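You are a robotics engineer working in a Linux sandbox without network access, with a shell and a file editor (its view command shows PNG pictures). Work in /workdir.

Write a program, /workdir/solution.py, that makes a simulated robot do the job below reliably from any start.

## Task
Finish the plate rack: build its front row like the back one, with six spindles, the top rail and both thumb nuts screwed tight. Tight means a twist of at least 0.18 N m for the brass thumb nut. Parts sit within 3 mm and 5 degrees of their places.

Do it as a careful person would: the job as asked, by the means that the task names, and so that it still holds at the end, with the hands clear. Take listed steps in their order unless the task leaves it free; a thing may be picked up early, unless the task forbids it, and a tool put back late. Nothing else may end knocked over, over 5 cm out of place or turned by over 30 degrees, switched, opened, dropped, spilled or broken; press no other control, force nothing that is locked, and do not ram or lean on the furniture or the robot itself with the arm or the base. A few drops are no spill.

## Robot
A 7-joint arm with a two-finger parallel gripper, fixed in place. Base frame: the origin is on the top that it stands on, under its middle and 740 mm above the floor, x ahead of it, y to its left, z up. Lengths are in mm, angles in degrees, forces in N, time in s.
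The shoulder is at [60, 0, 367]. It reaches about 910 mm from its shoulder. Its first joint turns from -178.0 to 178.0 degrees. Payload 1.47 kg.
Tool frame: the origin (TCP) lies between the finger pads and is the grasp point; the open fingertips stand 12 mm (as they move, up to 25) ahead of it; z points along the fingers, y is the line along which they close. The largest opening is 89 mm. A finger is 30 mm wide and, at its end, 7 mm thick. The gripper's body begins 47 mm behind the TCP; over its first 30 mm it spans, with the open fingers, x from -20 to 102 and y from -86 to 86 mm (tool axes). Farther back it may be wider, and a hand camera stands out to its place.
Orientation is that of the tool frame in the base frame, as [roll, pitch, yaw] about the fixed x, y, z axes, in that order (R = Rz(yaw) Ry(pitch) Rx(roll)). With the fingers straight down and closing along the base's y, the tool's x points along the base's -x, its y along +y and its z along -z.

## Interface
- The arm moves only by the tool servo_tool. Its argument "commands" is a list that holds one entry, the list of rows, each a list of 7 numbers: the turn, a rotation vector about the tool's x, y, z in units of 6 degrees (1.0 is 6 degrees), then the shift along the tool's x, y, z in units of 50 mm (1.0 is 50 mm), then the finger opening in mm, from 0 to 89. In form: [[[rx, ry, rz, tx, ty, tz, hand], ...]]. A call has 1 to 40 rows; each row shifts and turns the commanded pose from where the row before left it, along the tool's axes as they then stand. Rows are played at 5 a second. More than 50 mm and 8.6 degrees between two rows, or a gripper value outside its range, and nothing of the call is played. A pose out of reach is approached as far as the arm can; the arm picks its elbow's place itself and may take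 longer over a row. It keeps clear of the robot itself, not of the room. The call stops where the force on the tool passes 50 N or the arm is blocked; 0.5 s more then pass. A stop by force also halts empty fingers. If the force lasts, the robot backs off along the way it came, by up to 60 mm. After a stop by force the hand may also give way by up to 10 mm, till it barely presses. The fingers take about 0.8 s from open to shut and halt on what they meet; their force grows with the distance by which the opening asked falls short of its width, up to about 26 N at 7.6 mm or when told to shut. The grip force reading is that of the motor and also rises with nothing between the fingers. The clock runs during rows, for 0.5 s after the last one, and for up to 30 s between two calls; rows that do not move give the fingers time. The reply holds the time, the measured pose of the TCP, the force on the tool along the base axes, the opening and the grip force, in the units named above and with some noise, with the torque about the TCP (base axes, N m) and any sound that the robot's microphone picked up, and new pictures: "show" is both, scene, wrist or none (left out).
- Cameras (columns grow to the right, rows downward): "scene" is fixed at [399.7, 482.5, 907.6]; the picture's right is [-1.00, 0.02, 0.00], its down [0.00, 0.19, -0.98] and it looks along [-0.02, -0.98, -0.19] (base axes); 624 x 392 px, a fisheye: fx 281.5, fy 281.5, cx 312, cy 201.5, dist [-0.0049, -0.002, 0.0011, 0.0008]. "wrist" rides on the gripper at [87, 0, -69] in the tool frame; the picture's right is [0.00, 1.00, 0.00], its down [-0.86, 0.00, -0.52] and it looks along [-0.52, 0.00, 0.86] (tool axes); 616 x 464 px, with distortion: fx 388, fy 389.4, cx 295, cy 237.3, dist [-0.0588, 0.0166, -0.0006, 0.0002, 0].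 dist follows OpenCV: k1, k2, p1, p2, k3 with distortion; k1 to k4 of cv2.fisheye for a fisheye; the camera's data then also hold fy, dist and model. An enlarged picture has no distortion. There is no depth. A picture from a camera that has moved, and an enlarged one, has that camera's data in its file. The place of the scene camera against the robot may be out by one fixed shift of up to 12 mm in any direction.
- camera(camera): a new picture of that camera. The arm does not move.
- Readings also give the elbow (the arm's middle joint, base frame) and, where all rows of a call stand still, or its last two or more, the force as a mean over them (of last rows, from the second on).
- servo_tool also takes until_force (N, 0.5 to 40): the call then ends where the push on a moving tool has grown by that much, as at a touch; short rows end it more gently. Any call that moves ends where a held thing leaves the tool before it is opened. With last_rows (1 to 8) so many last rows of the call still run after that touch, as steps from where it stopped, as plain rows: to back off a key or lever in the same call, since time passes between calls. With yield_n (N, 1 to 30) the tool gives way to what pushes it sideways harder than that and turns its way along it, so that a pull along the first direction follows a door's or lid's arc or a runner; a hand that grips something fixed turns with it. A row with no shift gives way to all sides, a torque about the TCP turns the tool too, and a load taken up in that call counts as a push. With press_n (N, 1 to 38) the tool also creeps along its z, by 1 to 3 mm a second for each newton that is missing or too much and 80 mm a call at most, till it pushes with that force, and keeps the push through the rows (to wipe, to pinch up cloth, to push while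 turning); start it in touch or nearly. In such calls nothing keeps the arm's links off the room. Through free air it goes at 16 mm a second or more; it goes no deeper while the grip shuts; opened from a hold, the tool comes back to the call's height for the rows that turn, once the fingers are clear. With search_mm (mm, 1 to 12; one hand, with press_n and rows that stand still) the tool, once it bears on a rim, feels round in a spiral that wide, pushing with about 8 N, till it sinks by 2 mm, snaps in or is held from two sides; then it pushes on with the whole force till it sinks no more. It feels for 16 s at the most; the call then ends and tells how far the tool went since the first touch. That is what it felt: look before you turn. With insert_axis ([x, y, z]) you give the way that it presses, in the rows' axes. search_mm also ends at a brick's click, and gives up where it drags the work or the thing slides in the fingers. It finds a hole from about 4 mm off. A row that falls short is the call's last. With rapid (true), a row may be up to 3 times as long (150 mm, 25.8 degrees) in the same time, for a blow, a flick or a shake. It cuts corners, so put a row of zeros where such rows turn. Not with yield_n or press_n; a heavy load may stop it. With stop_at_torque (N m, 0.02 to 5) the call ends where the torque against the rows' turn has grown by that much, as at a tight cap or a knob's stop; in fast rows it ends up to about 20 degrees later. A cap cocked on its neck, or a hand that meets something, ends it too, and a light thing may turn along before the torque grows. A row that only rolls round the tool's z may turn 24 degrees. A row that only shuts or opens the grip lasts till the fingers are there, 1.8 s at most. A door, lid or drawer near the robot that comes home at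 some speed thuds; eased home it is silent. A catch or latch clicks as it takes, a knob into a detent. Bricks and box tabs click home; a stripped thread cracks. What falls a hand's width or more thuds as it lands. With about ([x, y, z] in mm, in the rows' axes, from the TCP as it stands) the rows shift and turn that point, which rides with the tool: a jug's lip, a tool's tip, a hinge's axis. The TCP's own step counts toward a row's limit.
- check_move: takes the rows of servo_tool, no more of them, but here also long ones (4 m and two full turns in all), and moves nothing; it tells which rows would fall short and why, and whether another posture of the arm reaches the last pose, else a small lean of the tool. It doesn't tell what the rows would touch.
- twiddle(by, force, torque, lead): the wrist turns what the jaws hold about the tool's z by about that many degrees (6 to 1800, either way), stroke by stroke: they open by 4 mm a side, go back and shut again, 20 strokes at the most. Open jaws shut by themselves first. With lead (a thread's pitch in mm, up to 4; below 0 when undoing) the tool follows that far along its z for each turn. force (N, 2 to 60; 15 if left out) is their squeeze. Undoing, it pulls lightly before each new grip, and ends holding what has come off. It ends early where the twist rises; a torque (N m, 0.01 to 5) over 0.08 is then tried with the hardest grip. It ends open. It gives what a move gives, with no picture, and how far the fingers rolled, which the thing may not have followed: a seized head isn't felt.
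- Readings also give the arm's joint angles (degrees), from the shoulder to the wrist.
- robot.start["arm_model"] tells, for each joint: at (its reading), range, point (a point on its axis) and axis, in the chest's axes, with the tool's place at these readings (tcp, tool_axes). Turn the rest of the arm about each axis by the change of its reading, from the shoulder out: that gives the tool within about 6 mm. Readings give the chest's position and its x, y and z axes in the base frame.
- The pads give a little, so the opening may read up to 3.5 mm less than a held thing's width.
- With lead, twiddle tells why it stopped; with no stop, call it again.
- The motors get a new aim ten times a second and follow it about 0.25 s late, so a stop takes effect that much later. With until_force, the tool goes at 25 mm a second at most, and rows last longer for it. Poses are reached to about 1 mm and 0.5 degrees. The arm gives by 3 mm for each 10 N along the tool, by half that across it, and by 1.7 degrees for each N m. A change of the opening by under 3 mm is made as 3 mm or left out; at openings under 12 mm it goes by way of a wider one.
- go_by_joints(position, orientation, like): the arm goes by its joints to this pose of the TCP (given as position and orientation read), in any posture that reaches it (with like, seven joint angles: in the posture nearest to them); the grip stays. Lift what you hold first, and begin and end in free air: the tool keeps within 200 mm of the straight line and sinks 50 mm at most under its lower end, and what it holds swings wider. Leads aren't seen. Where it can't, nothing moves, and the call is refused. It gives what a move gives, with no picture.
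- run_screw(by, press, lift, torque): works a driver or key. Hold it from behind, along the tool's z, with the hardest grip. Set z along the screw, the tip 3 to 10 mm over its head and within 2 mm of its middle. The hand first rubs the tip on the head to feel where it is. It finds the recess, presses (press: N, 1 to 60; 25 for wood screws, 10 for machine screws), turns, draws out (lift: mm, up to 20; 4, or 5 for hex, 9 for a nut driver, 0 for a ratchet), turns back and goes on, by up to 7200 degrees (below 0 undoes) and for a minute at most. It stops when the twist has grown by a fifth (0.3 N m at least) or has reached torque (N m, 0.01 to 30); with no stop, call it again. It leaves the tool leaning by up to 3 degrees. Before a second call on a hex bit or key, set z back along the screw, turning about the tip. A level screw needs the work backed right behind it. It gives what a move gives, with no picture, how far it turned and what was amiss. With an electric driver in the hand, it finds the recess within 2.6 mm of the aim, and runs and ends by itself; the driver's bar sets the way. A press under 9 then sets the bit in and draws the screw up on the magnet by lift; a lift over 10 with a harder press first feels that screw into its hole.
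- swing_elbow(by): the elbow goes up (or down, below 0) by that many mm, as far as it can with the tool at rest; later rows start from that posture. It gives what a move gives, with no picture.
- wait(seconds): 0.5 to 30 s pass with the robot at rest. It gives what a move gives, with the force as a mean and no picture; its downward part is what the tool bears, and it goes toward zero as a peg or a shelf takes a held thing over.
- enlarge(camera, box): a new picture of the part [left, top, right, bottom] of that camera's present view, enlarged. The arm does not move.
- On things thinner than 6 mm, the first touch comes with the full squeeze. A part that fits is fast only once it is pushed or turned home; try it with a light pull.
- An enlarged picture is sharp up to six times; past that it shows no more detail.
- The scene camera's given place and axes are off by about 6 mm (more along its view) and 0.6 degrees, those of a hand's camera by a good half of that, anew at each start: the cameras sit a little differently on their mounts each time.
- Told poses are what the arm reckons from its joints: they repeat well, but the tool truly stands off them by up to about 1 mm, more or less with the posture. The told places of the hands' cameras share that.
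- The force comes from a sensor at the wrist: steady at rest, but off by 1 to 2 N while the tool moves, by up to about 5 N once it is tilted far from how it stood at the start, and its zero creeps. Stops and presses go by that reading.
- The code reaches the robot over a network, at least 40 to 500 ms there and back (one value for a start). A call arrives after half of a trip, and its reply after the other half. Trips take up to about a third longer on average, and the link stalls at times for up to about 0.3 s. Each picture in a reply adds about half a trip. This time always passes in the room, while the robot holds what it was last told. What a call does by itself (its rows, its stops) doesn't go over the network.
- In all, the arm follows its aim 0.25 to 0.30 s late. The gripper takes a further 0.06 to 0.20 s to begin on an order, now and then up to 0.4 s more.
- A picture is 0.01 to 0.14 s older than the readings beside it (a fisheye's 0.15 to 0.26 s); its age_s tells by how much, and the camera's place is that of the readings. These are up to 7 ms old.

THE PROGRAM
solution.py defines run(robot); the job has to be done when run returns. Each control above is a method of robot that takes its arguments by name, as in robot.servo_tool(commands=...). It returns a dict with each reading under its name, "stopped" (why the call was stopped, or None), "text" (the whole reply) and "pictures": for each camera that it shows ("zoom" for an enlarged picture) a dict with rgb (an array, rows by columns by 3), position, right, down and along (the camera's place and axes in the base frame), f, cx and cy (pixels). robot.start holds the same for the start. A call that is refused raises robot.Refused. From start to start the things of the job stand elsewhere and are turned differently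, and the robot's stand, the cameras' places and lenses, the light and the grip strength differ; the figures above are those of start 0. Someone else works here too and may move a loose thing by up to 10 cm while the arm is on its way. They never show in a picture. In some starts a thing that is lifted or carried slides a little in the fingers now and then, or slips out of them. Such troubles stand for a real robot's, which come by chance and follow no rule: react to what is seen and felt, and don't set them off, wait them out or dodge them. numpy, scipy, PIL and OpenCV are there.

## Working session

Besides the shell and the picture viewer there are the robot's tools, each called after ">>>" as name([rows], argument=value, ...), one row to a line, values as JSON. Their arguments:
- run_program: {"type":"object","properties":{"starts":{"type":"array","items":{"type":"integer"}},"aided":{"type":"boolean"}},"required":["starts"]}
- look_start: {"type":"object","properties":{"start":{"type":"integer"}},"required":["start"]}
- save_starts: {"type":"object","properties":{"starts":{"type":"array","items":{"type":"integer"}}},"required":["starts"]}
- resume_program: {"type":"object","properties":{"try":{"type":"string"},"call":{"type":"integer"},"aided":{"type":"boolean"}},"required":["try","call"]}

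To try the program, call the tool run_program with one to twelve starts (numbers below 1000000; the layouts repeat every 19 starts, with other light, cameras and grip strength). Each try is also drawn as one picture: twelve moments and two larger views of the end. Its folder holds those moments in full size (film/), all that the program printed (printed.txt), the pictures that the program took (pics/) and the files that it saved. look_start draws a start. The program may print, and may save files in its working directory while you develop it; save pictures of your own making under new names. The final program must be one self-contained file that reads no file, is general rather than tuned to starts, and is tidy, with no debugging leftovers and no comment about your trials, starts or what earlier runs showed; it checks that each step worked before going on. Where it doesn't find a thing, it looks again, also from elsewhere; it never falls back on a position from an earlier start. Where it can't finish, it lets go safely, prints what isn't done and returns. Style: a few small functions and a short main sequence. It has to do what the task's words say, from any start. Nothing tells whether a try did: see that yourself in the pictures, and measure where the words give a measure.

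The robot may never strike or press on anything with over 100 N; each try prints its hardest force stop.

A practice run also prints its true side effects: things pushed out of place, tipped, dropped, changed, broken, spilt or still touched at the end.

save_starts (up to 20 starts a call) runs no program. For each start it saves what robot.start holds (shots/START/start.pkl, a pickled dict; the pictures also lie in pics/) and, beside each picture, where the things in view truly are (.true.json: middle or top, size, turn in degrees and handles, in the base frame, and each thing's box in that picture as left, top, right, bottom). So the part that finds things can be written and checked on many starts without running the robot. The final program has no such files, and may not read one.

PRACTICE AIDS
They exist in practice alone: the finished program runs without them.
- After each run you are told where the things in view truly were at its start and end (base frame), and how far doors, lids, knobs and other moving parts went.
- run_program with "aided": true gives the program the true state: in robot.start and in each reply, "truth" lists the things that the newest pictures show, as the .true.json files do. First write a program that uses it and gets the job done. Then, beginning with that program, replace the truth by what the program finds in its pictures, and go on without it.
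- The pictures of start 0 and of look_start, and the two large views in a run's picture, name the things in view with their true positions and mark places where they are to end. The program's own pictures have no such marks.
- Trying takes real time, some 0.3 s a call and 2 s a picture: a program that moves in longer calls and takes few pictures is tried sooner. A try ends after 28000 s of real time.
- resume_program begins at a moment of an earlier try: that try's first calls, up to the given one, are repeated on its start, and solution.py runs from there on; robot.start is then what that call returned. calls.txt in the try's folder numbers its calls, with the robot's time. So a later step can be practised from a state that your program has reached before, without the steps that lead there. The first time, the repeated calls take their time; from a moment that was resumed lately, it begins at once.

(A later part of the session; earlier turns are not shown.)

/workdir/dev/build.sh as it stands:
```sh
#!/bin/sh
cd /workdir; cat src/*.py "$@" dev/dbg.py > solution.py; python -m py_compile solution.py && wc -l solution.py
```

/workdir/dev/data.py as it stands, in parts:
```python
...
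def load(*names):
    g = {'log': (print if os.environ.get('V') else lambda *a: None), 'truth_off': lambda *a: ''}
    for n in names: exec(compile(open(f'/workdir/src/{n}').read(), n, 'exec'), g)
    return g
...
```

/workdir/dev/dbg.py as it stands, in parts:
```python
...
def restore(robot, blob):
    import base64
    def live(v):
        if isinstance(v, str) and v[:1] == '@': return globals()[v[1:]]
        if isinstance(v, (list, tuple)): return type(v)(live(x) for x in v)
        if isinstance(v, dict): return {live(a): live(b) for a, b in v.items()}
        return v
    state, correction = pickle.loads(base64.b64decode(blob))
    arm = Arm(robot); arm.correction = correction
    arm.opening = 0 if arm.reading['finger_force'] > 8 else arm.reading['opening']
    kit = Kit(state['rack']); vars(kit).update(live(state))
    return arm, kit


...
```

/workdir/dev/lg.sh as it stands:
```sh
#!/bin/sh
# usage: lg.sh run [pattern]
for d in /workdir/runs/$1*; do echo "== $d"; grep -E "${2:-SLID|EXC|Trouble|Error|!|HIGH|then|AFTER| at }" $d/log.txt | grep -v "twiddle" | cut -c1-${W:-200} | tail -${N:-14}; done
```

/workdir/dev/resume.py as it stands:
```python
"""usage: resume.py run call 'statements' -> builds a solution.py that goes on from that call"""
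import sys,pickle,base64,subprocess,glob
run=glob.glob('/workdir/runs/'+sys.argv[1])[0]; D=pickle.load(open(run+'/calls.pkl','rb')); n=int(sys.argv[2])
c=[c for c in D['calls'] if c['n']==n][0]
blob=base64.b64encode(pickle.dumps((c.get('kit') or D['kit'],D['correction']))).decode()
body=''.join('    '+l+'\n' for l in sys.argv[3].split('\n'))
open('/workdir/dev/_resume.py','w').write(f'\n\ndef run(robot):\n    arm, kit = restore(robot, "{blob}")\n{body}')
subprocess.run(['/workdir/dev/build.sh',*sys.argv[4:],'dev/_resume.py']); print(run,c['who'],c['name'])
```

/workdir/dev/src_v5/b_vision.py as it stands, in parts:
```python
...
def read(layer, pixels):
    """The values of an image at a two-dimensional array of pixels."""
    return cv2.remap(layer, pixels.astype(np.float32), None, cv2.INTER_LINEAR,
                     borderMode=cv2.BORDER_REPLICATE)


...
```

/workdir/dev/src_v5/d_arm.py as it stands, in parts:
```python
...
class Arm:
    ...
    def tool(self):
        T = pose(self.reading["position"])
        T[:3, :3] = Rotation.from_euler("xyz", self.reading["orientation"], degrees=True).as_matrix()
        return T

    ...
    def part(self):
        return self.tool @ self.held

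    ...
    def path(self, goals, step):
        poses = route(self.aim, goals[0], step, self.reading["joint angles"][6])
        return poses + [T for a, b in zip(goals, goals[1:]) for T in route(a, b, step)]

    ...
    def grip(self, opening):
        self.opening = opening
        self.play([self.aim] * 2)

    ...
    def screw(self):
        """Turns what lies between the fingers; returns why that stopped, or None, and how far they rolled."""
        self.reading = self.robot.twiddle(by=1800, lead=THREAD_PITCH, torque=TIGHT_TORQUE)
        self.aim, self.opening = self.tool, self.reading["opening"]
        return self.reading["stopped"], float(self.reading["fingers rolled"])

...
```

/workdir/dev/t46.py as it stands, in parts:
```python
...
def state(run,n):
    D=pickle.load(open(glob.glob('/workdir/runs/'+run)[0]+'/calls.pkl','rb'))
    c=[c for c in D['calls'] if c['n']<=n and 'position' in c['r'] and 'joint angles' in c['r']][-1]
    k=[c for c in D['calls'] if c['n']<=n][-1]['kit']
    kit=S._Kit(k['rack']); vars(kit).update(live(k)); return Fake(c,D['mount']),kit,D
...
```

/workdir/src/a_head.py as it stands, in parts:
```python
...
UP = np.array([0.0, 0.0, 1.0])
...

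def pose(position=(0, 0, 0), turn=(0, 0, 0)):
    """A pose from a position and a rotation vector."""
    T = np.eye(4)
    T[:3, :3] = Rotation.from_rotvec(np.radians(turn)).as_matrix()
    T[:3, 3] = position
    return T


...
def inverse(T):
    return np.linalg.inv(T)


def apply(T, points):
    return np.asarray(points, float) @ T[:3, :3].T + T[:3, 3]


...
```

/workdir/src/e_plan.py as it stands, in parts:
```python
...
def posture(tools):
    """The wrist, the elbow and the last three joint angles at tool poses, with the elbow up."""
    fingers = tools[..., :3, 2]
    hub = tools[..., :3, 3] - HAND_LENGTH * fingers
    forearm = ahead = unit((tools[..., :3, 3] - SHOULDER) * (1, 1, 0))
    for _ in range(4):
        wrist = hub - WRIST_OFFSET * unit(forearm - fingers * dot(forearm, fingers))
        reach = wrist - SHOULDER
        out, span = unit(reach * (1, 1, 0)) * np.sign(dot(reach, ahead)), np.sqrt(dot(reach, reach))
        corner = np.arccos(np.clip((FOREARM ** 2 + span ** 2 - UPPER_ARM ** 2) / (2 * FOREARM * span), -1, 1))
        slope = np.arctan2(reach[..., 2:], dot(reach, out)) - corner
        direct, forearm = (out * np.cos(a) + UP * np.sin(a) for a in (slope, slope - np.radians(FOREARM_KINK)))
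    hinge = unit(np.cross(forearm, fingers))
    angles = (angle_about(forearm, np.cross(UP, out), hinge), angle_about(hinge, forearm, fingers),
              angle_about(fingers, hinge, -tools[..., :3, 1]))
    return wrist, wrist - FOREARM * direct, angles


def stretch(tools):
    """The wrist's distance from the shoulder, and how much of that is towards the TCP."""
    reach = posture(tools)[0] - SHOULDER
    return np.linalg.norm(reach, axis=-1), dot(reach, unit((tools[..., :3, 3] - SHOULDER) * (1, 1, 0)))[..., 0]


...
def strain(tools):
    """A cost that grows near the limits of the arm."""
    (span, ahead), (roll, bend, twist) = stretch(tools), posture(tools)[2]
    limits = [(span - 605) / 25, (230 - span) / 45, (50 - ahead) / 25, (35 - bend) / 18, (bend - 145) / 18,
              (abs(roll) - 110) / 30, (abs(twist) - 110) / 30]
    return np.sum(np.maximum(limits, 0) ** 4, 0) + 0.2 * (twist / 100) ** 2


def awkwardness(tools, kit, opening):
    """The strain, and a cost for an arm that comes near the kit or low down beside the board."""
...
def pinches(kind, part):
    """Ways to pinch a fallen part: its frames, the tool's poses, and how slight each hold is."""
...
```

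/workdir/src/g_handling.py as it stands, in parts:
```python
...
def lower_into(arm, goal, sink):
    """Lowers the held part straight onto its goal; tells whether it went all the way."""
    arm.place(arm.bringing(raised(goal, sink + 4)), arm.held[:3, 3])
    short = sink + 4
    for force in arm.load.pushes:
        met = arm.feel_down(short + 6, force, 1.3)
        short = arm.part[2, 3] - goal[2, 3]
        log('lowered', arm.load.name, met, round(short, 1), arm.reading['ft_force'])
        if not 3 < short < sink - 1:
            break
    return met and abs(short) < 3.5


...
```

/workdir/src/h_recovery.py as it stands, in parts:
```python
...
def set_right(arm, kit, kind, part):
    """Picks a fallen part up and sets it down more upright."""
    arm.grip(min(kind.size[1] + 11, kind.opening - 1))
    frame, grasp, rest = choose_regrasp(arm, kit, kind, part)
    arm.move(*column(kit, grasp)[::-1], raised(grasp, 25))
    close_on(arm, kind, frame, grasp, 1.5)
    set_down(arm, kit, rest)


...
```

```bash
cd /workdir; grep -E "regrasp|fallen" runs/033_start107/log.txt | head -6 | cut -c1-200; python - <<'E'
import pickle
D=pickle.load(open('/workdir/runs/033_start107/calls.pkl','rb'))
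for c in D['calls']:
    if c['name']=='check_move' and 'choose_regrasp' in c['who']: print(c['n'],c['r']['text'][:300]); break
E
cat > dev/t54.py <<'E'
import sys; sys.path.insert(0,'/workdir/dev'); from t46 import *
arm,kit,D=state('033_start107',36); part=kit.suspect; print(apply(inverse(kit.rack),part[:3,3]))
for op in (32,33,34):
    arm.opening=op
    fr,g,sl=pinches(Rail,part); st=strain(g); c=sl+awkwardness(g,kit,op); k=np.argmin(c); print(op,'best',c[k].round(1),'slight',sl[k].round(1),'strain',st[k].round(1),apply(inverse(kit.rack),apply(g[k],UP*25)).round(),stretch(g[k]))
E
python dev/t54.py
```

```text
[30 396s] fallen top rail 0.63 0.63 tilt 3.3 true-seen [-0.6  0.1  0.8] tilt 0
[31 401s] regrasp options 0 0
[31 401s] TROUBLE the fallen top rail is out of reach [ -69. -118.  255.] [('rail', [-6.0, -107.0, 8.0], 0, 0), ('nut', [239.0, -149.0, 7.0], 0, 0)]
[66 452s] fallen top rail 0.62 0.62 tilt 3.2 true-seen [-0.7  0.2  1.1] tilt 0
[67 456s] regrasp options 0 0
[67 456s] TROUBLE the fallen top rail is out of reach [ -70. -118.  257.] [('rail', [-6.0, -107.0, 8.0], 0, 0), ('nut', [240.0, -149.0, 7.0], 0, 0)]
[  -5.8 -108.5   -1. ]
32 best 9.5 slight 7.1 strain 0.7 [-145. -109.   13.] (np.float64(626.7155603604692), array(616.6))
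33 best 12.1 slight 7.1 strain 0.7 [-145. -109.   13.] (np.float64(626.7155603604692), array(616.6))
34 best 16.1 slight 9.3 strain 0.7 [-146. -110.   15.] (np.float64(627.2176473057737), array(617.))
```

```bash
cd /workdir && python - <<'E'
def sub(p,a,b):
    s=open(p).read(); assert s.count(a)==1,(p,a,s.count(a)); open(p,'w').write(s.replace(a,b))
sub('src/h_recovery.py','arm.grip(min(kind.size[1] + 11, kind.opening - 1))','arm.grip(kind.size[1] + (4 if kind is Rail else 11))')
E
python dev/resume.py '031_start107' 283 'kit.suspect = kit.rack @ pose((0, -60, 0))
globals()["ATTEMPTS"] = 2
persist(arm, kit, put_on_top, Rail, pose((0, FRONT, RAIL_TOP - RAIL_HEIGHT)))'
```

```text
1659 solution.py
/workdir/runs/031_start107 ['play', 'play', 'move', 'rise', 'let_go', 'persist'] servo_tool
```

>>> resume_program(try="031_start107", call=283, aided=true)

```text
start 107: the program ran to its end; ended at 601 s after 142 calls; force stops 0; side effects: none; picture: runs/034_start107/film.png
truly, at the start (base frame, mm): plate rack middle [582.0, 87.0, 231.0], turned 87.0 degrees; maple spindle middle [644.0, -157.0, 220.0], turned 87.0 degrees; maple spindle middle [574.0, -153.0, 220.0], turned 87.0 degrees; maple spindle middle [504.0, -150.0, 220.0], turned 87.0 degrees; maple spindle middle [669.0, 322.0, 220.0], turned 87.0 degrees; maple spindle middle [599.0, 326.0, 220.0], turned 87.0 degrees; maple spindle middle [529.0, 330.0, 220.0], turned 87.0 degrees; walnut top rail middle [737.0, 79.0, 153.0], turned 87.0 degrees; brass thumb nut middle [710.0, -177.0, 142.0], turned 154.0 degrees; brass thumb nut middle [744.0, 319.0, 142.0], turned 87.0 degrees
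truly, at the end (base frame, mm): plate rack middle [583.0, 87.0, 231.0], turned 87.0 degrees; maple spindle middle [640.0, 21.0, 224.0], turned 132.0 degrees; maple spindle middle [642.0, 63.0, 224.0], turned 132.0 degrees; maple spindle middle [638.0, -21.0, 224.0], turned 72.0 degrees; maple spindle middle [646.0, 147.0, 224.0], turned 83.0 degrees; maple spindle middle [644.0, 105.0, 224.0], turned 87.0 degrees; maple spindle middle [648.0, 189.0, 224.0], turned 72.0 degrees; walnut top rail middle [643.0, 84.0, 303.0], turned 87.0 degrees; brass thumb nut middle [710.0, -177.0, 142.0], turned 154.0 degrees; brass thumb nut middle [744.0, 319.0, 142.0], turned 87.0 degrees; plate rack kit board middle [617.0, 85.0, 139.0], turned 87.0 degrees
end 140 601.0
```

```bash
cd /workdir && cut -c1-230 runs/034_start107/log.txt | head -40
```

```text
[2 357s] recheck marks 6
[2 357s] recheck 6 0.08 [ 0.9 -1.9  0. ] [ 0.  0. -0.]
[15 371s] search top rail [ -1. -58.   0.] 4 [[-6.0, -106.0, 25.0], [-6.0, -108.0, 17.0], [-4.0, -106.0, 33.0], [-7.0, -108.0, 9.0]]
[30 396s] fallen top rail 0.6 0.59 tilt 4.9 true-seen [-0.1  0.3  2. ] tilt 0
[31 401s] regrasp options 10 14
[32 401s] regrasp 13.7 13.6 9.1 leans [-30, -30] tip at [139.8  -0.   15.4] rest [  -1.6 -153.2   10. ] 0 [30. 75. 67.]
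[39 415s] touched 2.1725306238982114
[47 431s] lowered top rail True -3.7 [-0.4, -1.1, -0.5]
[50 440s] lowered top rail False -3.5 [-1.6, -2.2, 3.3]
[53 448s] lowered top rail False -3.1 [-1.5, -1.6, 3.6]
[59 461s] lowered top rail True -1.9 [-0.3, -1.6, 0.2]
[76 486s] search top rail [  -2. -153.    0.] 4 [[-0.0, -153.0, 33.0], [-0.0, -153.0, 25.0], [-3.0, -153.0, 17.0], [-9.0, -155.0, 9.0]]
[89 509s] fallen top rail 0.64 0.61 tilt 6.1 true-seen [ 0.1 -0.3  1.8] tilt 0
[90 509s] option top rail 0 1.24 r 681.0 lean 0.0 roll -0.0 at [0. 0. 2.] span 607.0 [  0.  63. -81.]
[91 509s] option top rail 0 1.24 r 681.0 lean 0.0 roll -0.0 at [0. 0. 2.] span 607.0 [  0.  63. -81.]
[94 520s] hover top rail 0.76 [1.3 1.6 0.7]
[101 532s] held top rail 0.64 [-0.5  0.4  0. ] [-0.   0.4  0. ] true-seen [ 0.8 -0.9  0.4] tilt 0
[104 538s] lowered top rail True 26.4 [-0.7, -0.1, -0.3]
[105 542s] lowered top rail True 12.7 [-1.9, -0.4, 0.5]
[106 545s] lowered top rail True 12.6 [-3.6, -0.6, 1.5]
[109 548s] held top rail 0.59 [-0.3  0.2  0. ] [-0.  -3.4  0. ] true-seen [ 0.1 -0.2  1.2] tilt 5
[115 557s] lowered top rail True 22.6 [-0.5, -0.5, -0.8]
[116 561s] lowered top rail True 12.3 [-2.2, -2.2, 1.3]
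[117 564s] lowered top rail True 11.4 [-0.6, 0.2, 0.1]
[120 567s] held top rail 0.36 [ 0.6  0.  -0. ] [-0.  -1.6  0.2] true-seen [ 0.7 -0.9  1.7] tilt 6
[125 575s] lowered top rail True 27.0 [-0.4, -2.7, 1.2]
[126 577s] lowered top rail True 27.0 [-1.1, -2.7, 1.6]
[127 580s] lowered top rail True 26.7 [-0.5, -2.8, 1.5]
[130 583s] held top rail 0.55 [-1.6 -0.1  0. ] [-0.   0.9  0.1] true-seen [0.1 0.9 2.5] tilt 1
[136 596s] lowered top rail True 0.0 [0.0, 1.6, 0.1]
[139 599s] confirm top rail 0.69 [-0.7  1.4 -0.1] true-seen [ 0.4 -1.8 -0.5] tilt 0
```

```bash
cd /workdir && sed -i "s/(c.get('kit') or D\['kit'\],D\['correction'\])/(c.get('kit') or D['kit'],D['correction'],D['mount'])/" dev/resume.py && sed -i 's/state, correction = pickle/state, correction, mount = pickle/; s/arm.correction = correction$/arm.correction = correction; arm.mount = mount/' dev/dbg.py && grep -n "mount" dev/dbg.py dev/resume.py | cut -c1-150; dev/build.sh
```

```text
dev/dbg.py:38:    state, correction, mount = pickle.loads(base64.b64decode(blob))
dev/dbg.py:39:    arm = Arm(robot); arm.correction = correction; arm.mount = mount
dev/dbg.py:103:    pickle.dump(dict(calls=CALLS, correction=STATE['arm'].correction, mount=STATE['arm'].mount, extra=STATE.get('extra')), open('calls.
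dev/resume.py:5:blob=base64.b64encode(pickle.dumps((c.get('kit') or D['kit'],D['correction'],D['mount']))).decode()
1652 solution.py
```

>>> run_program(starts=[123,124,125,126,127,128,129,130,131,132,133,134], aided=true)

```text
start 123: the program ran to its end; ended at 801 s after 361 calls; force stops 0; side effects: none; picture: runs/035_start123/film.png
truly, at the start (base frame, mm): plate rack middle [430.0, -377.0, 111.0], turned -177.0 degrees; maple spindle middle [666.0, -291.0, 100.0], turned -177.0 degrees; maple spindle middle [670.0, -361.0, 100.0], turned -177.0 degrees; maple spindle middle [673.0, -431.0, 100.0], turned -177.0 degrees; maple spindle middle [187.0, -313.0, 100.0], turned -177.0 degrees; maple spindle middle [190.0, -383.0, 100.0], turned -177.0 degrees; maple spindle middle [193.0, -452.0, 100.0], turned -177.0 degrees; walnut top rail middle [423.0, -222.0, 33.0], turned -177.0 degrees; brass thumb nut middle [660.0, -202.0, 22.0], turned 35.0 degrees; brass thumb nut middle [183.0, -238.0, 22.0], turned -177.0 degrees
truly, at the end (base frame, mm): plate rack middle [430.0, -376.0, 111.0], turned -178.0 degrees; maple spindle middle [491.0, -314.0, 104.0], turned 168.0 degrees; maple spindle middle [449.0, -315.0, 104.0], turned 152.0 degrees; maple spindle middle [533.0, -312.0, 104.0], turned -72.0 degrees; maple spindle middle [365.0, -319.0, 104.0], turned -147.0 degrees; maple spindle middle [407.0, -317.0, 104.0], turned -148.0 degrees; maple spindle middle [323.0, -320.0, 104.0], turned -148.0 degrees; walnut top rail middle [428.0, -316.0, 183.0], turned -178.0 degrees; brass thumb nut middle [575.0, -310.0, 200.0], turned 12.0 degrees; brass thumb nut middle [281.0, -322.0, 200.0], turned -152.0 degrees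; plate rack kit board middle [429.0, -342.0, 19.0], turned -177.0 degrees
The front row is built and both thumb nuts are tight.
end 361 801.2

start 124: the program ran to its end; ended at 874 s after 368 calls; force stops 0; side effects: none; picture: runs/035_start124/film.png
truly, at the start (base frame, mm): plate rack middle [338.0, 428.0, 111.0], turned -87.0 degrees; maple spindle middle [251.0, 664.0, 100.0], turned -87.0 degrees; maple spindle middle [321.0, 667.0, 100.0], turned -87.0 degrees; maple spindle middle [391.0, 670.0, 100.0], turned -87.0 degrees; maple spindle middle [274.0, 184.0, 100.0], turned -87.0 degrees; maple spindle middle [344.0, 188.0, 100.0], turned -87.0 degrees; maple spindle middle [414.0, 191.0, 100.0], turned -87.0 degrees; walnut top rail middle [183.0, 420.0, 33.0], turned -87.0 degrees; brass thumb nut middle [186.0, 665.0, 22.0], turned -60.0 degrees; brass thumb nut middle [200.0, 181.0, 22.0], turned -87.0 degrees; plate rack kit board middle [303.0, 426.0, 19.0], turned -87.0 degrees
truly, at the end (base frame, mm): plate rack middle [337.0, 427.0, 111.0], turned -87.0 degrees; maple spindle middle [274.0, 487.0, 104.0], turned -118.0 degrees; maple spindle middle [276.0, 445.0, 104.0], turned -117.0 degrees; maple spindle middle [272.0, 529.0, 104.0], turned -117.0 degrees; maple spindle middle [280.0, 362.0, 104.0], turned -87.0 degrees; maple spindle middle [278.0, 403.0, 104.0], turned -73.0 degrees; maple spindle middle [282.0, 320.0, 104.0], turned -74.0 degrees; walnut top rail middle [276.0, 425.0, 183.0], turned -87.0 degrees; brass thumb nut middle [270.0, 571.0, 200.0], turned -78.0 degrees; brass thumb nut middle [284.0, 277.0, 200.0], turned -176.0 degrees; plate rack kit board middle [303.0, 426.0,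 19.0], turned -87.0 degrees
Trouble: the fingers are empty.
The front row is built and both thumb nuts are tight.
end 368 873.5

start 125: the program ran to its end; ended at 854 s after 372 calls; force stops 0; side effects: none; picture: runs/035_start125/film.png
truly, at the start (base frame, mm): plate rack middle [427.0, -369.0, 111.0], turned 178.0 degrees; maple spindle middle [664.0, -275.0, 100.0], turned -178.0 degrees; maple spindle middle [667.0, -345.0, 100.0], turned -178.0 degrees; maple spindle middle [669.0, -415.0, 100.0], turned -178.0 degrees; maple spindle middle [184.0, -291.0, 100.0], turned -178.0 degrees; maple spindle middle [187.0, -361.0, 100.0], turned -178.0 degrees; maple spindle middle [189.0, -431.0, 100.0], turned -178.0 degrees; walnut top rail middle [422.0, -203.0, 33.0], turned -178.0 degrees; brass thumb nut middle [662.0, -200.0, 22.0], turned -178.0 degrees; plate rack kit board middle [426.0, -323.0, 19.0], turned -178.0 degrees
truly, at the end (base frame, mm): plate rack middle [427.0, -368.0, 111.0], turned 178.0 degrees; maple spindle middle [534.0, -312.0, 104.0], turned 163.0 degrees; maple spindle middle [493.0, -311.0, 104.0], turned 164.0 degrees; maple spindle middle [450.0, -309.0, 104.0], turned 148.0 degrees; maple spindle middle [367.0, -306.0, 104.0], turned -152.0 degrees; maple spindle middle [409.0, -308.0, 104.0], turned -151.0 degrees; maple spindle middle [325.0, -305.0, 104.0], turned -152.0 degrees; walnut top rail middle [430.0, -309.0, 183.0], turned 178.0 degrees; brass thumb nut middle [577.0, -314.0, 200.0], turned 150.0 degrees; brass thumb nut middle [283.0, -303.0, 200.0], turned -151.0 degrees; plate rack kit board middle [426.0, -323.0, 19.0], turned -178.0 degrees
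The front row is built and both thumb nuts are tight.
end 372 853.5

start 126: the program ran to its end; ended at 708 s after 317 calls; force stops 0; side effects: none; picture: runs/035_start126/film.png
truly, at the start (base frame, mm): plate rack middle [582.0, 87.0, 231.0], turned 87.0 degrees; maple spindle middle [644.0, -157.0, 220.0], turned 87.0 degrees; maple spindle middle [574.0, -153.0, 220.0], turned 87.0 degrees; maple spindle middle [504.0, -150.0, 220.0], turned 87.0 degrees; maple spindle middle [669.0, 322.0, 220.0], turned 87.0 degrees; maple spindle middle [599.0, 326.0, 220.0], turned 87.0 degrees; maple spindle middle [529.0, 330.0, 220.0], turned 87.0 degrees; walnut top rail middle [737.0, 79.0, 153.0], turned 87.0 degrees; brass thumb nut middle [744.0, 319.0, 142.0], turned 87.0 degrees; plate rack kit board middle [617.0, 85.0, 139.0], turned 87.0 degrees
truly, at the end (base frame, mm): plate rack middle [582.0, 87.0, 231.0], turned 87.0 degrees; maple spindle middle [638.0, 21.0, 224.0], turned 132.0 degrees; maple spindle middle [640.0, 63.0, 224.0], turned 132.0 degrees; maple spindle middle [636.0, -21.0, 224.0], turned 72.0 degrees; maple spindle middle [645.0, 146.0, 224.0], turned 87.0 degrees; maple spindle middle [643.0, 104.0, 224.0], turned 87.0 degrees; maple spindle middle [647.0, 188.0, 224.0], turned 62.0 degrees; walnut top rail middle [642.0, 84.0, 303.0], turned 87.0 degrees; brass thumb nut middle [634.0, -63.0, 320.0], turned 150.0 degrees; brass thumb nut middle [650.0, 230.0, 320.0], turned 97.0 degrees; plate rack kit board middle [617.0, 85.0, 139.0], turned 87.0 degrees
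The front row is built and both thumb nuts are tight.
end 317 708.1

start 127: the program ran to its end; ended at 1142 s after 525 calls; force stops 0; side effects: none; picture: runs/035_start127/film.png
truly, at the start (base frame, mm): plate rack middle [589.0, 2.0, 111.0], turned -134.0 degrees; maple spindle middle [701.0, 227.0, 100.0], turned -134.0 degrees; maple spindle middle [751.0, 179.0, 100.0], turned -134.0 degrees; maple spindle middle [802.0, 130.0, 100.0], turned -134.0 degrees; maple spindle middle [369.0, -120.0, 100.0], turned -134.0 degrees; maple spindle middle [419.0, -168.0, 100.0], turned -134.0 degrees; maple spindle middle [470.0, -217.0, 100.0], turned -134.0 degrees; walnut top rail middle [477.0, 109.0, 33.0], turned -134.0 degrees; brass thumb nut middle [629.0, 288.0, 22.0], turned 123.0 degrees; brass thumb nut middle [315.0, -68.0, 22.0], turned -134.0 degrees; plate rack kit board middle [564.0, 26.0, 19.0], turned -134.0 degrees
truly, at the end (base frame, mm): plate rack middle [588.0, 2.0, 111.0], turned -134.0 degrees; maple spindle middle [589.0, 89.0, 104.0], turned -148.0 degrees; maple spindle middle [560.0, 59.0, 104.0], turned -161.0 degrees; maple spindle middle [618.0, 119.0, 104.0], turned -44.0 degrees; maple spindle middle [501.0, -1.0, 104.0], turned -119.0 degrees; maple spindle middle [531.0, 29.0, 104.0], turned -104.0 degrees; maple spindle middle [472.0, -32.0, 104.0], turned -103.0 degrees; walnut top rail middle [546.0, 44.0, 183.0], turned -134.0 degrees; brass thumb nut middle [443.0, -62.0, 200.0], turned 22.0 degrees; brass thumb nut middle [647.0, 150.0, 200.0], turned -31.0 degrees; plate rack kit board middle [564.0, 26.0, 19.0], turned -134.0 degrees
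Trouble: the fingers are empty.
Trouble: the fallen thumb nut is out of reach.
The front row is built and both thumb nuts are tight.
end 525 1141.7

start 128: the program ran to its end; ended at 822 s after 386 calls; force stops 0; side effects: none; picture: runs/035_start128/film.png
truly, at the start (base frame, mm): plate rack middle [467.0, -317.0, 111.0], turned -179.0 degrees; maple spindle middle [707.0, -240.0, 100.0], turned -179.0 degrees; maple spindle middle [707.0, -310.0, 100.0], turned -179.0 degrees; maple spindle middle [708.0, -379.0, 100.0], turned -179.0 degrees; maple spindle middle [227.0, -245.0, 100.0], turned -179.0 degrees; maple spindle middle [227.0, -315.0, 100.0], turned -179.0 degrees; maple spindle middle [228.0, -385.0, 100.0], turned -179.0 degrees; walnut top rail middle [466.0, -162.0, 33.0], turned -179.0 degrees; brass thumb nut middle [724.0, -155.0, 22.0], turned -76.0 degrees; brass thumb nut middle [226.0, -170.0, 22.0], turned -179.0 degrees
truly, at the end (base frame, mm): plate rack middle [468.0, -316.0, 111.0], turned -179.0 degrees; maple spindle middle [530.0, -256.0, 104.0], turned 150.0 degrees; maple spindle middle [488.0, -256.0, 104.0], turned 150.0 degrees; maple spindle middle [572.0, -256.0, 104.0], turned 152.0 degrees; maple spindle middle [404.0, -257.0, 104.0], turned -165.0 degrees; maple spindle middle [446.0, -257.0, 104.0], turned -165.0 degrees; maple spindle middle [362.0, -257.0, 104.0], turned -166.0 degrees; walnut top rail middle [468.0, -257.0, 183.0], turned -179.0 degrees; brass thumb nut middle [614.0, -255.0, 200.0], turned -84.0 degrees; brass thumb nut middle [320.0, -258.0, 200.0], turned -152.0 degrees; plate rack kit board middle [467.0, -282.0, 19.0], turned -179.0 degrees
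Trouble: the fingers are empty.
The front row is built and both thumb nuts are tight.
end 386 821.6

start 129: the program ran to its end; ended at 743 s after 328 calls; force stops 0; side effects: none; picture: runs/035_start129/film.png
truly, at the start (base frame, mm): plate rack middle [585.0, 88.0, 231.0], turned 87.0 degrees; maple spindle middle [646.0, -156.0, 220.0], turned 87.0 degrees; maple spindle middle [576.0, -152.0, 220.0], turned 87.0 degrees; maple spindle middle [506.0, -148.0, 220.0], turned 87.0 degrees; maple spindle middle [674.0, 323.0, 220.0], turned 87.0 degrees; maple spindle middle [604.0, 327.0, 220.0], turned 87.0 degrees; maple spindle middle [534.0, 331.0, 220.0], turned 87.0 degrees; walnut top rail middle [740.0, 79.0, 153.0], turned 87.0 degrees; brass thumb nut middle [721.0, -161.0, 142.0], turned 87.0 degrees; brass thumb nut middle [749.0, 319.0, 142.0], turned 87.0 degrees
truly, at the end (base frame, mm): plate rack middle [585.0, 87.0, 231.0], turned 86.0 degrees; maple spindle middle [641.0, 21.0, 224.0], turned 131.0 degrees; maple spindle middle [644.0, 63.0, 224.0], turned 131.0 degrees; maple spindle middle [639.0, -21.0, 224.0], turned 71.0 degrees; maple spindle middle [649.0, 147.0, 224.0], turned 87.0 degrees; maple spindle middle [647.0, 105.0, 224.0], turned 86.0 degrees; maple spindle middle [652.0, 189.0, 224.0], turned 71.0 degrees; walnut top rail middle [646.0, 84.0, 303.0], turned 86.0 degrees; brass thumb nut middle [636.0, -63.0, 320.0], turned 79.0 degrees; brass thumb nut middle [654.0, 230.0, 320.0], turned 87.0 degrees; plate rack kit board middle [620.0, 86.0, 139.0], turned 87.0 degrees
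The front row is built and both thumb nuts are tight.
end 328 742.5

start 130: the program ran to its end; ended at 1092 s after 376 calls; force stops 0; side effects: none; picture: runs/035_start130/film.png
truly, at the start (base frame, mm): plate rack middle [550.0, 68.0, 111.0], turned -135.0 degrees; maple spindle middle [665.0, 292.0, 100.0], turned -135.0 degrees; maple spindle middle [714.0, 243.0, 100.0], turned -135.0 degrees; maple spindle middle [764.0, 194.0, 100.0], turned -135.0 degrees; maple spindle middle [328.0, -50.0, 100.0], turned -135.0 degrees; maple spindle middle [378.0, -99.0, 100.0], turned -135.0 degrees; maple spindle middle [427.0, -148.0, 100.0], turned -135.0 degrees; walnut top rail middle [439.0, 177.0, 33.0], turned -135.0 degrees; brass thumb nut middle [611.0, 345.0, 22.0], turned -135.0 degrees; brass thumb nut middle [274.0, 3.0, 22.0], turned -135.0 degrees
truly, at the end (base frame, mm): plate rack middle [545.0, 67.0, 111.0], turned -135.0 degrees; maple spindle middle [546.0, 154.0, 104.0], turned -165.0 degrees; maple spindle middle [517.0, 124.0, 104.0], turned -164.0 degrees; maple spindle middle [576.0, 184.0, 104.0], turned -149.0 degrees; maple spindle middle [458.0, 64.0, 104.0], turned -120.0 degrees; maple spindle middle [487.0, 94.0, 104.0], turned -120.0 degrees; maple spindle middle [428.0, 34.0, 104.0], turned -104.0 degrees; walnut top rail middle [502.0, 109.0, 183.0], turned -135.0 degrees; brass thumb nut middle [605.0, 214.0, 200.0], turned -160.0 degrees; brass thumb nut middle [399.0, 4.0, 200.0], turned -123.0 degrees; plate rack kit board middle [525.0, 93.0, 19.0], turned -135.0 degrees
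Trouble: the fingers are empty.
The front row is built and both thumb nuts are tight.
end 376 1091.4

start 131: the program ran to its end; ended at 785 s after 328 calls; force stops 0; side effects: none; picture: runs/035_start131/film.png
truly, at the start (base frame, mm): plate rack middle [414.0, 417.0, 111.0], turned -89.0 degrees; maple spindle middle [335.0, 656.0, 100.0], turned -89.0 degrees; maple spindle middle [405.0, 657.0, 100.0], turned -89.0 degrees; maple spindle middle [475.0, 658.0, 100.0], turned -89.0 degrees; maple spindle middle [343.0, 176.0, 100.0], turned -89.0 degrees; maple spindle middle [413.0, 177.0, 100.0], turned -89.0 degrees; maple spindle middle [483.0, 178.0, 100.0], turned -89.0 degrees; walnut top rail middle [259.0, 415.0, 33.0], turned -89.0 degrees; brass thumb nut middle [276.0, 636.0, 22.0], turned 37.0 degrees; brass thumb nut middle [268.0, 175.0, 22.0], turned -89.0 degrees
truly, at the end (base frame, mm): plate rack middle [414.0, 417.0, 111.0], turned -89.0 degrees; maple spindle middle [353.0, 480.0, 104.0], turned -104.0 degrees; maple spindle middle [354.0, 438.0, 104.0], turned -14.0 degrees; maple spindle middle [353.0, 522.0, 104.0], turned -119.0 degrees; maple spindle middle [355.0, 354.0, 104.0], turned -74.0 degrees; maple spindle middle [355.0, 396.0, 104.0], turned -75.0 degrees; maple spindle middle [356.0, 312.0, 104.0], turned -59.0 degrees; walnut top rail middle [354.0, 417.0, 183.0], turned -89.0 degrees; brass thumb nut middle [352.0, 563.0, 200.0], turned 5.0 degrees; brass thumb nut middle [356.0, 270.0, 200.0], turned -91.0 degrees; plate rack kit board middle [379.0, 417.0, 19.0], turned -89.0 degrees
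The front row is built and both thumb nuts are tight.
end 328 785.2

start 132: the program ran to its end; ended at 2876 s after 2851 calls; force stops 0; side effects: none; picture: runs/035_start132/film.png
truly, at the start (base frame, mm): plate rack middle [344.0, 158.0, 111.0], turned -89.0 degrees; maple spindle middle [266.0, 398.0, 100.0], turned -89.0 degrees; maple spindle middle [336.0, 398.0, 100.0], turned -89.0 degrees; maple spindle middle [406.0, 399.0, 100.0], turned -89.0 degrees; maple spindle middle [271.0, -82.0, 100.0], turned -89.0 degrees; maple spindle middle [341.0, -82.0, 100.0], turned -89.0 degrees; maple spindle middle [411.0, -81.0, 100.0], turned -89.0 degrees; walnut top rail middle [189.0, 157.0, 33.0], turned -89.0 degrees; brass thumb nut middle [198.0, 412.0, 22.0], turned 54.0 degrees; brass thumb nut middle [196.0, -83.0, 22.0], turned -89.0 degrees; plate rack kit board middle [309.0, 158.0, 19.0], turned -89.0 degrees; cup hinge middle [520.0, 535.0, 22.0], turned -94.0 degrees; cup hinge middle [570.0, 533.0, 22.0], turned -88.0 degrees
truly, at the end (base frame, mm): plate rack middle [344.0, 158.0, 111.0], turned -89.0 degrees; maple spindle middle [283.0, 220.0, 104.0], turned -104.0 degrees; maple spindle middle [283.0, 178.0, 104.0], turned -104.0 degrees; maple spindle middle [283.0, 262.0, 104.0], turned -90.0 degrees; maple spindle middle [284.0, 94.0, 104.0], turned -44.0 degrees; maple spindle middle [284.0, 136.0, 104.0], turned -45.0 degrees; maple spindle middle [285.0, 53.0, 104.0], turned -32.0 degrees; walnut top rail middle [188.0, 156.0, 33.0], turned -89.0 degrees; brass thumb nut middle [198.0, 412.0, 22.0], turned 54.0 degrees; brass thumb nut middle [196.0, -83.0, 22.0], turned -89.0 degrees; plate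 rack kit board middle [309.0, 158.0, 19.0], turned -89.0 degrees
Trouble: the top rail is out of reach.
Trouble: the top rail does not stay upright.
Trouble: the top rail does not stay upright.
Trouble: the top rail does not stay upright.
Trouble: the top rail does not stay upright.
Trouble: the top rail does not stay upright.
Stopped, because 6 attempts failed. Not done: the top rail, putting on the first nut, tightening the first nut, putting on the second nut, tightening the second nut.
end 2851 2875.8

start 133: the program ran to its end; ended at 844 s after 350 calls; force stops 0; side effects: none; picture: runs/035_start133/film.png
truly, at the start (base frame, mm): plate rack middle [574.0, 78.0, 231.0], turned 90.0 degrees; maple spindle middle [648.0, -163.0, 220.0], turned 90.0 degrees; maple spindle middle [578.0, -162.0, 220.0], turned 90.0 degrees; maple spindle middle [508.0, -162.0, 220.0], turned 90.0 degrees; maple spindle middle [650.0, 317.0, 220.0], turned 90.0 degrees; maple spindle middle [580.0, 318.0, 220.0], turned 90.0 degrees; maple spindle middle [510.0, 318.0, 220.0], turned 90.0 degrees; walnut top rail middle [729.0, 77.0, 153.0], turned 90.0 degrees; brass thumb nut middle [723.0, -163.0, 142.0], turned 90.0 degrees; brass thumb nut middle [725.0, 317.0, 142.0], turned 90.0 degrees; cup hinge middle [430.0, -285.0, 142.0], turned 85.0 degrees; cup hinge middle [380.0, -283.0, 142.0], turned 92.0 degrees; cup hinge middle [328.0, -287.0, 142.0], turned 93.0 degrees; cup hinge middle [433.0, -358.0, 142.0], turned 88.0 degrees; cup hinge middle [381.0, -362.0, 142.0], turned 91.0 degrees; cup hinge middle [330.0, -360.0, 142.0], turned 85.0 degrees
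truly, at the end (base frame, mm): plate rack middle [574.0, 78.0, 231.0], turned 90.0 degrees; maple spindle middle [633.0, 14.0, 224.0], turned 134.0 degrees; maple spindle middle [634.0, 56.0, 224.0], turned 134.0 degrees; maple spindle middle [633.0, -27.0, 224.0], turned 75.0 degrees; maple spindle middle [634.0, 140.0, 224.0], turned 90.0 degrees; maple spindle middle [634.0, 98.0, 224.0], turned 89.0 degrees; maple spindle middle [634.0, 182.0, 224.0], turned 90.0 degrees; walnut top rail middle [634.0, 77.0, 303.0], turned 90.0 degrees; brass thumb nut middle [633.0, -70.0, 320.0], turned 84.0 degrees; brass thumb nut middle [634.0, 224.0, 320.0], turned 69.0 degrees; plate rack kit board middle [609.0, 77.0, 139.0], turned 90.0 degrees
The front row is built and both thumb nuts are tight.
end 350 843.7

start 134: the program ran to its end; ended at 920 s after 335 calls; force stops 0; side effects: none; picture: runs/035_start134/film.png
truly, at the start (base frame, mm): plate rack middle [562.0, 87.0, 231.0], turned 91.0 degrees; maple spindle middle [639.0, -152.0, 220.0], turned 91.0 degrees; maple spindle middle [569.0, -152.0, 220.0], turned 91.0 degrees; maple spindle middle [499.0, -153.0, 220.0], turned 91.0 degrees; maple spindle middle [635.0, 328.0, 220.0], turned 91.0 degrees; maple spindle middle [565.0, 327.0, 220.0], turned 91.0 degrees; maple spindle middle [495.0, 327.0, 220.0], turned 91.0 degrees; walnut top rail middle [717.0, 89.0, 153.0], turned 91.0 degrees; brass thumb nut middle [714.0, -151.0, 142.0], turned 91.0 degrees; brass thumb nut middle [710.0, 329.0, 142.0], turned 91.0 degrees; plate rack kit board middle [597.0, 88.0, 139.0], turned 91.0 degrees
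truly, at the end (base frame, mm): plate rack middle [562.0, 88.0, 231.0], turned 91.0 degrees; maple spindle middle [623.0, 26.0, 224.0], turned 134.0 degrees; maple spindle middle [622.0, 68.0, 224.0], turned 136.0 degrees; maple spindle middle [623.0, -16.0, 224.0], turned 76.0 degrees; maple spindle middle [621.0, 152.0, 224.0], turned 88.0 degrees; maple spindle middle [622.0, 110.0, 224.0], turned 91.0 degrees; maple spindle middle [621.0, 194.0, 224.0], turned 105.0 degrees; walnut top rail middle [622.0, 90.0, 303.0], turned 91.0 degrees; brass thumb nut middle [624.0, -58.0, 320.0], turned 80.0 degrees; brass thumb nut middle [620.0, 236.0, 320.0], turned 73.0 degrees; plate rack kit board middle [597.0, 88.0, 139.0], turned 91.0 degrees
The front row is built and both thumb nuts are tight.
end 335 919.9
```

```bash
cd /workdir && for s in 124 127 128 130; do N=12 W=250 dev/lg.sh 035_start$s "SLID|EXC|TROUBLE|Error|HIGH|fallen|regrasp |felt |touched"; done; grep -E "recheck [0-9]|lowered top" runs/035_start130/log.txt | cut -c1-120;  grep -n -E "stock|rail|regrasp" runs/035_start132/log.txt | head -8 | cut -c1-330
```

```text
== /workdir/runs/035_start124
[305 626s] TROUBLE the fingers are empty [ 240. -141.   32.] [('rail', [0.0, -60.0, 170.0], 0, 0), ('nut', [-147.0, -60.0, 187.0], 9, 0), ('nut', [176.0, -131.0, 9.0], 15, 0)]
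[335 669s] fallen thumb nut 0.88 0.92 tilt 0.4 true-seen [ 0.7 -0.5  0.2] tilt 0
== /workdir/runs/035_start127
[68 104s] felt spindle [70. 70. 70.] 0.4 [ 0.  -0.   0.1] true-seen [-0.3  0.7  0.2] tilt 0
[277 378s] TROUBLE the fingers are empty [-183. -111.  242.] [('rail', [0.0, -61.0, 169.0], 0, 0), ('nut', [-106.0, -180.0, 8.0], -136, 180), ('nut', [241.0, -150.0, 8.0], 0, 0)]
[310 421s] fallen thumb nut 0.78 0.77 tilt 177.8 true-seen [-0.2  0.3 -0.4] tilt 180
[311 425s] regrasp options 107 105
[312 425s] regrasp 10.0 3.9 2.3 leans [0, 80] tip at [-10.   0.  15.] rest [-239.7  -16.1   37.7] 100 [-93.  74. 140.]
[352 503s] fallen thumb nut 0.68 0.39 tilt 94.1 true-seen [-0.6  1.3 -1. ] tilt 97
[353 507s] regrasp options 143 0
[353 507s] TROUBLE the fallen thumb nut is out of reach [-181.   32.  264.] [('rail', [1.0, -61.0, 169.0], 0, 0), ('nut', [-240.0, -9.0, 36.0], 177, 97), ('nut', [241.0, -150.0, 8.0], 0, 0)]
[447 858s] fallen thumb nut 0.57 0.36 tilt 88.7 true-seen [-0.1  1.8  1.3] tilt 96
[448 862s] regrasp options 90 5
[449 862s] regrasp 18.8 4.4 2.6 leans [0, 74] tip at [ 4.7  0.  20.4] rest [-200.  -152.7    1.9] 15 [-67.  88. 140.]
[491 936s] fallen thumb nut 0.87 0.87 tilt 1.1 true-seen [-1.3  0.1 -0.4] tilt 0
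== /workdir/runs/035_start128
[285 370s] TROUBLE the fingers are empty [-253. -160.   90.] [('rail', [-0.0, -60.0, 170.0], 0, 0), ('nut', [-258.0, -161.0, 9.0], 109, 0), ('nut', [241.0, -150.0, 9.0], 0, 0)]
[320 418s] fallen thumb nut 0.84 0.87 tilt 3.5 true-seen [-0.5  0.6 -0.4] tilt 0
== /workdir/runs/035_start130
[273 361s] TROUBLE the fingers are empty [-240. -150.   27.] [('rail', [-1.0, -60.0, 169.0], 0, 0), ('nut', [-176.0, -131.0, 8.0], 1, 0), ('nut', [239.0, -151.0, 8.0], 0, 0)]
[305 404s] fallen thumb nut 0.58 0.59 tilt 2.3 true-seen [ 0.   0.3 -1. ] tilt 0
[244 310s] recheck 6 0.04 [0.  0.4 0. ] [ 0.  0. -0.]
[259 340s] lowered top rail True -0.5 [-0.1, -0.6, 0.7]
[265 348s] recheck 6 0.02 [ 0.1 -0.4 -0. ] [ 0.  0. -0.]
[277 368s] recheck 6 0.03 [0.2 0.4 0. ] [0. 0. 0.]
[279 370s] recheck 6 0.02 [-0.1 -0.   0. ] [0. 0. 0.]
[340 664s] recheck 6 0.02 [ 0.  -0.6  0. ] [0.  0.  0.1]
[376 1091s] recheck 6 0.03 [ 4.7 -2.1  0. ] [ 0.   0.  -0.1]
7:[29 52s] stock 6 [('spi', -240.0, 65.0, -0.0), ('spi', -240.0, -75.0, -0.0), ('spi', -240.0, -5.0, -0.0), ('thu', -255.0, -143.0, 0.0), ('spi', 240.0, -5.0, -0.0), ('spi', 240.0, 65.0, -0.0), ('spi', 240.0, -75.0, -0.0), ('thu', 240.0, -151.0, 0.0), ('top', -0.0, -155.0, 10.0)]
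46:[310 352s] TROUBLE the top rail is out of reach [ 18. -15. 373.] [('rail', [-1.0, -154.0, 20.0], 0, 0), ('nut', [-256.0, -143.0, 9.0], 143, 0), ('nut', [239.0, -149.0, 9.0], 0, 0)]
51:[327 394s] search top rail [  -0. -155.    0.] 4 [[1.0, -155.0, 25.0], [0.0, -153.0, 33.0], [-0.0, -156.0, 17.0], [-3.0, -158.0, 9.0]]
52:[339 418s] fallen top rail 0.78 0.78 tilt 0.3 true-seen [ 0.7  1.3 -0.7] tilt 0
53:[402 441s] regrasp options 1667 1031
54:[403 441s] regrasp 0.7 0.7 0.7 leans [-30, -30] tip at [42.5 -0.   0. ] rest [   0.1 -155.    10. ] 0 [-19.  40.  -7.]
55:[415 472s] lowered top rail True 1.6 [-0.7, 0.0, 0.6]
56:[429 494s] search top rail [   0. -155.    0.] 4 [[0.0, -155.0, 25.0], [-1.0, -152.0, 33.0], [0.0, -157.0, 17.0], [-3.0, -158.0, 9.0]]
```

```bash
cd /workdir && cat > dev/tw.py <<'E'
import pickle,sys,glob,numpy as np
sys.path.insert(0,'/workdir'); from solution import *
for run in sorted(glob.glob('/workdir/runs/'+sys.argv[1])):
    D=pickle.load(open(run+'/calls.pkl','rb')); prev=None; print(run.split('/')[-1])
    for c in D['calls']:
        if c['name']=='twiddle':
            r=c['r']; k=[t for t in r.get('truth',[]) if t['name']=='plate rack']
            print('  ',c['n'],round(r['time_s']-prev['time_s']),'s rolled',r['fingers rolled'],'moved',np.subtract(r['position'],prev['position']),'ori',r['orientation'],'rack',k[0]['centre'] if k else '',r['ft_force'],r['joint angles'][4:] ,(r['stopped'] or '')[:40])
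        if 'position' in c['r']: prev=c['r']
E
python dev/tw.py '035_start13[04]'; python - <<'E'
import pickle,collections
D=pickle.load(open('/workdir/runs/035_start132/calls.pkl','rb'))
print(collections.Counter(__import__('re').sub(r'\d+','#',c['r']['text'][:170]) for c in D['calls'] if c['name']=='check_move' and c['n']<311 and c['n']>240).most_common(4))
E
```

```text
035_start130
   334 63 s rolled 1080.0 moved [-0.1  0.5 -3.4] ori [179.7, -0.2, -165.9] rack [549.0, 68.0, 111.0] [0.1, -0.7, 0.1] [18.9, 58.2, 175.3] 
   335 60 s rolled 900.0 moved [ 0.3  0.2 -3.5] ori [179.8, 0.6, -166.6] rack [549.0, 68.0, 111.0] [-0.1, -0.6, 0.2] [19.8, 56.8, 175.5] 
   336 63 s rolled 721.0 moved [-0.5  1.1 -2.6] ori [179.6, 0.5, -167.2] rack [549.0, 68.0, 111.0] [0.2, -0.8, 0.3] [21.4, 56.9, 175.2] 
   337 24 s rolled 58.0 moved [ 0.2 -0.6 -0.6] ori [-179.9, -1.0, 14.9] rack [549.0, 69.0, 111.0] [0.1, -0.6, 0.5] [-0.4, 53.4, 6.7] the twist at the wrist rose to the torqu
   368 63 s rolled 1060.0 moved [ 0.2  1.8 -3.3] ori [-179.3, 0.3, -160.0] rack [549.0, 68.0, 111.0] [-0.3, -0.9, 0.4] [8.3, 43.9, 154.8] 
   369 60 s rolled 940.0 moved [-0.7 -0.8 -3.1] ori [179.8, 0.1, 159.0] rack [549.0, 68.0, 111.0] [0.1, -0.9, 0.6] [34.2, 50.8, 175.4] 
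   370 60 s rolled 469.0 moved [ 0.3  0.3 -3. ] ori [179.9, -0.1, -70.4] rack [549.0, 68.0, 111.0] [0.1, -0.8, 0.7] [7.7, 43.2, 65.3] 
   371 64 s rolled 486.0 moved [-1.1 -0.1 -1.4] ori [-180.0, 0.0, -136.7] rack [547.0, 68.0, 111.0] [-0.1, -1.2, 0.4] [12.1, 43.3, 128.3] 
   372 62 s rolled 493.0 moved [-1.5 -1.2  0. ] ori [179.9, -0.1, -89.9] rack [546.0, 67.0, 111.0] [0.0, -0.9, 0.2] [8.1, 43.0, 84.4] 
   373 72 s rolled 486.0 moved [-1.  -0.3  0.5] ori [179.8, 0.2, -36.2] rack [545.0, 67.0, 111.0] [0.4, -1.0, 0.4] [8.4, 43.3, 30.3] the twist at the wrist rose to the torqu
035_start134
   295 64 s rolled 1070.0 moved [ 0.2  0.3 -3.2] ori [-179.1, 0.5, -170.4] rack [562.0, 88.0, 231.0] [-0.4, -0.4, -0.7] [7.0, 70.3, 160.0] 
   296 61 s rolled 900.0 moved [-0.6 -0.1 -3.6] ori [-179.2, 0.2, -171.0] rack [562.0, 88.0, 231.0] [-0.3, -0.3, -0.7] [7.0, 70.1, 160.4] 
   297 70 s rolled 535.0 moved [ 1.   0.1 -1.8] ori [179.2, 0.4, -1.0] rack [562.0, 88.0, 231.0] [-0.5, 0.0, -0.3] [-0.3, 70.7, -4.8] 
   298 37 s rolled 194.0 moved [-0.8  0.1  0. ] ori [179.7, -0.7, -42.6] rack [562.0, 88.0, 231.0] [-0.1, -0.1, -0.9] [1.6, 69.5, 35.7] the twist at the wrist rose to the torqu
   330 64 s rolled 1070.0 moved [ 1.   0.1 -3.5] ori [179.6, -0.4, -140.9] rack [562.0, 88.0, 231.0] [-0.4, 0.1, -0.8] [8.5, 76.6, 158.8] 
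   331 61 s rolled 900.0 moved [ 0.  -0.2 -1.8] ori [179.6, 0.3, -141.4] rack [562.0, 88.0, 231.0] [-0.6, -0.6, -0.8] [8.2, 74.9, 159.4] 
   332 44 s rolled 263.0 moved [-0.3  0.3 -0.8] ori [-179.9, 0.4, -50.7] rack [562.0, 88.0, 231.0] [-0.1, -0.4, -0.7] [1.4, 74.8, 72.6] the twist at the wrist rose to the torqu
[("would fall short: row #, # (row #: the arm would meet the robot's body; short by #.# mm and #.# degrees; no clear posture reaches the last pose from here; it does wit", 27), ("would fall short: row #, # (row #: the arm would meet the robot's body; short by #.# mm and #.# degrees; no clear posture reaches the last pose from here)", 25), ("would fall short: row #, # (row #: the arm would meet the robot's body; short by #.# mm and #.# degrees; no clear posture reaches the last pose from here; it does with", 9), ("would fall short: row # (row #: the arm would meet the robot's body; short by #.# mm and #.# degrees; no clear posture reaches the last pose from here; it does with th", 2)]
```

```bash
cd /workdir && python - <<'E'
import pickle,glob,numpy as np
D=pickle.load(open('/workdir/runs/035_start130/calls.pkl','rb'))
for c in D['calls']:
    if c['n'] in (372,373): print(c['r']['text'].split('\n')[-4:], c['r']['ft_torque']); 
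print([t for t in D['calls'][-1]['r']['truth'] if 'nut' in t['name']][0])
for run in sorted(glob.glob('runs/03[015]_*')):
    D=pickle.load(open(run+'/calls.pkl','rb')); s=''
    for c in D['calls']:
        if c['name']=='twiddle': s+=f"{c['r']['fingers rolled']:.0f}"+(' | ' if c['r']['stopped'] else ' ')
    g=[c['r']['finger_force'] for c in D['calls'] if 'close_on' in c['who'] and 'grip' in c['who']]
    if s: print(run[5:],np.median(g).round(1),s)
E
grep -l -E "stop_at_torque" dev/*.py dev/src_v*/*.py
```

```text
['chest position: [-0.1, -0.4, 367.1]', 'chest axes: [[1.0, 0.0, 0.0], [0.0, 1.0, 0.0], [0.0, 0.0, 1.0]]', 'fingers rolled: 493.0', 'strokes: 7'] [0.13, -0.03, -0.02]
['chest axes: [[1.0, 0.0, 0.0], [0.0, 1.0, 0.0], [0.0, 0.0, 1.0]]', 'fingers rolled: 486.0', 'strokes: 10', 'stopped: the twist at the wrist rose to the torque asked for'] [0.13, 0.05, -0.01]
{'name': 'walnut top rail', 'centre': [502.0, 109.0, 183.0], 'size': [330.0, 28.0, 18.0], 'yaw': -135.0, 'tilt': 0, 'foot_top_z': [174.0, 192.0]}
030_start11 28.1 1050 890 233 | 1040 900 232 | 
030_start3 27.8 1060 900 450 | 1070 900 325 | 
030_start33 28.0 1060 910 495 | 1060 890 900 354 | 
030_start46 27.8 1080 890 363 | 960 900 307 | 
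030_start47 28.0 1080 900 541 | 1050 900 288 | 
030_start53 27.8 1070 900 599 154 | 1050 910 206 | 
031_start100 28.1 1090 900 599 1 | 
031_start104 28.0 1080 900 241 | 1050 900 508 | 
031_start108 27.9 1080 900 182 | 1050 900 206 | 
035_start123 27.6 1060 920 182 | 1050 900 231 | 
035_start124 25.8 1080 890 527 29 | 1070 900 182 | 
035_start125 28.1 1080 900 183 | 1050 900 223 | 
035_start126 26.8 1070 900 207 | 1060 900 206 | 
035_start127 26.8 1080 900 721 203 | 1050 900 231 | 
035_start128 23.8 1060 910 206 | 1060 890 206 | 
035_start129 27.9 1070 900 183 | 1050 910 207 | 
035_start130 19.7 1080 900 721 58 | 1060 940 469 486 493 486 | 
035_start131 23.8 1070 890 450 | 1060 900 206 | 
035_start133 27.9 1070 900 204 | 1060 900 204 | 
035_start134 23.0 1070 900 535 194 | 1070 900 263 | 
```

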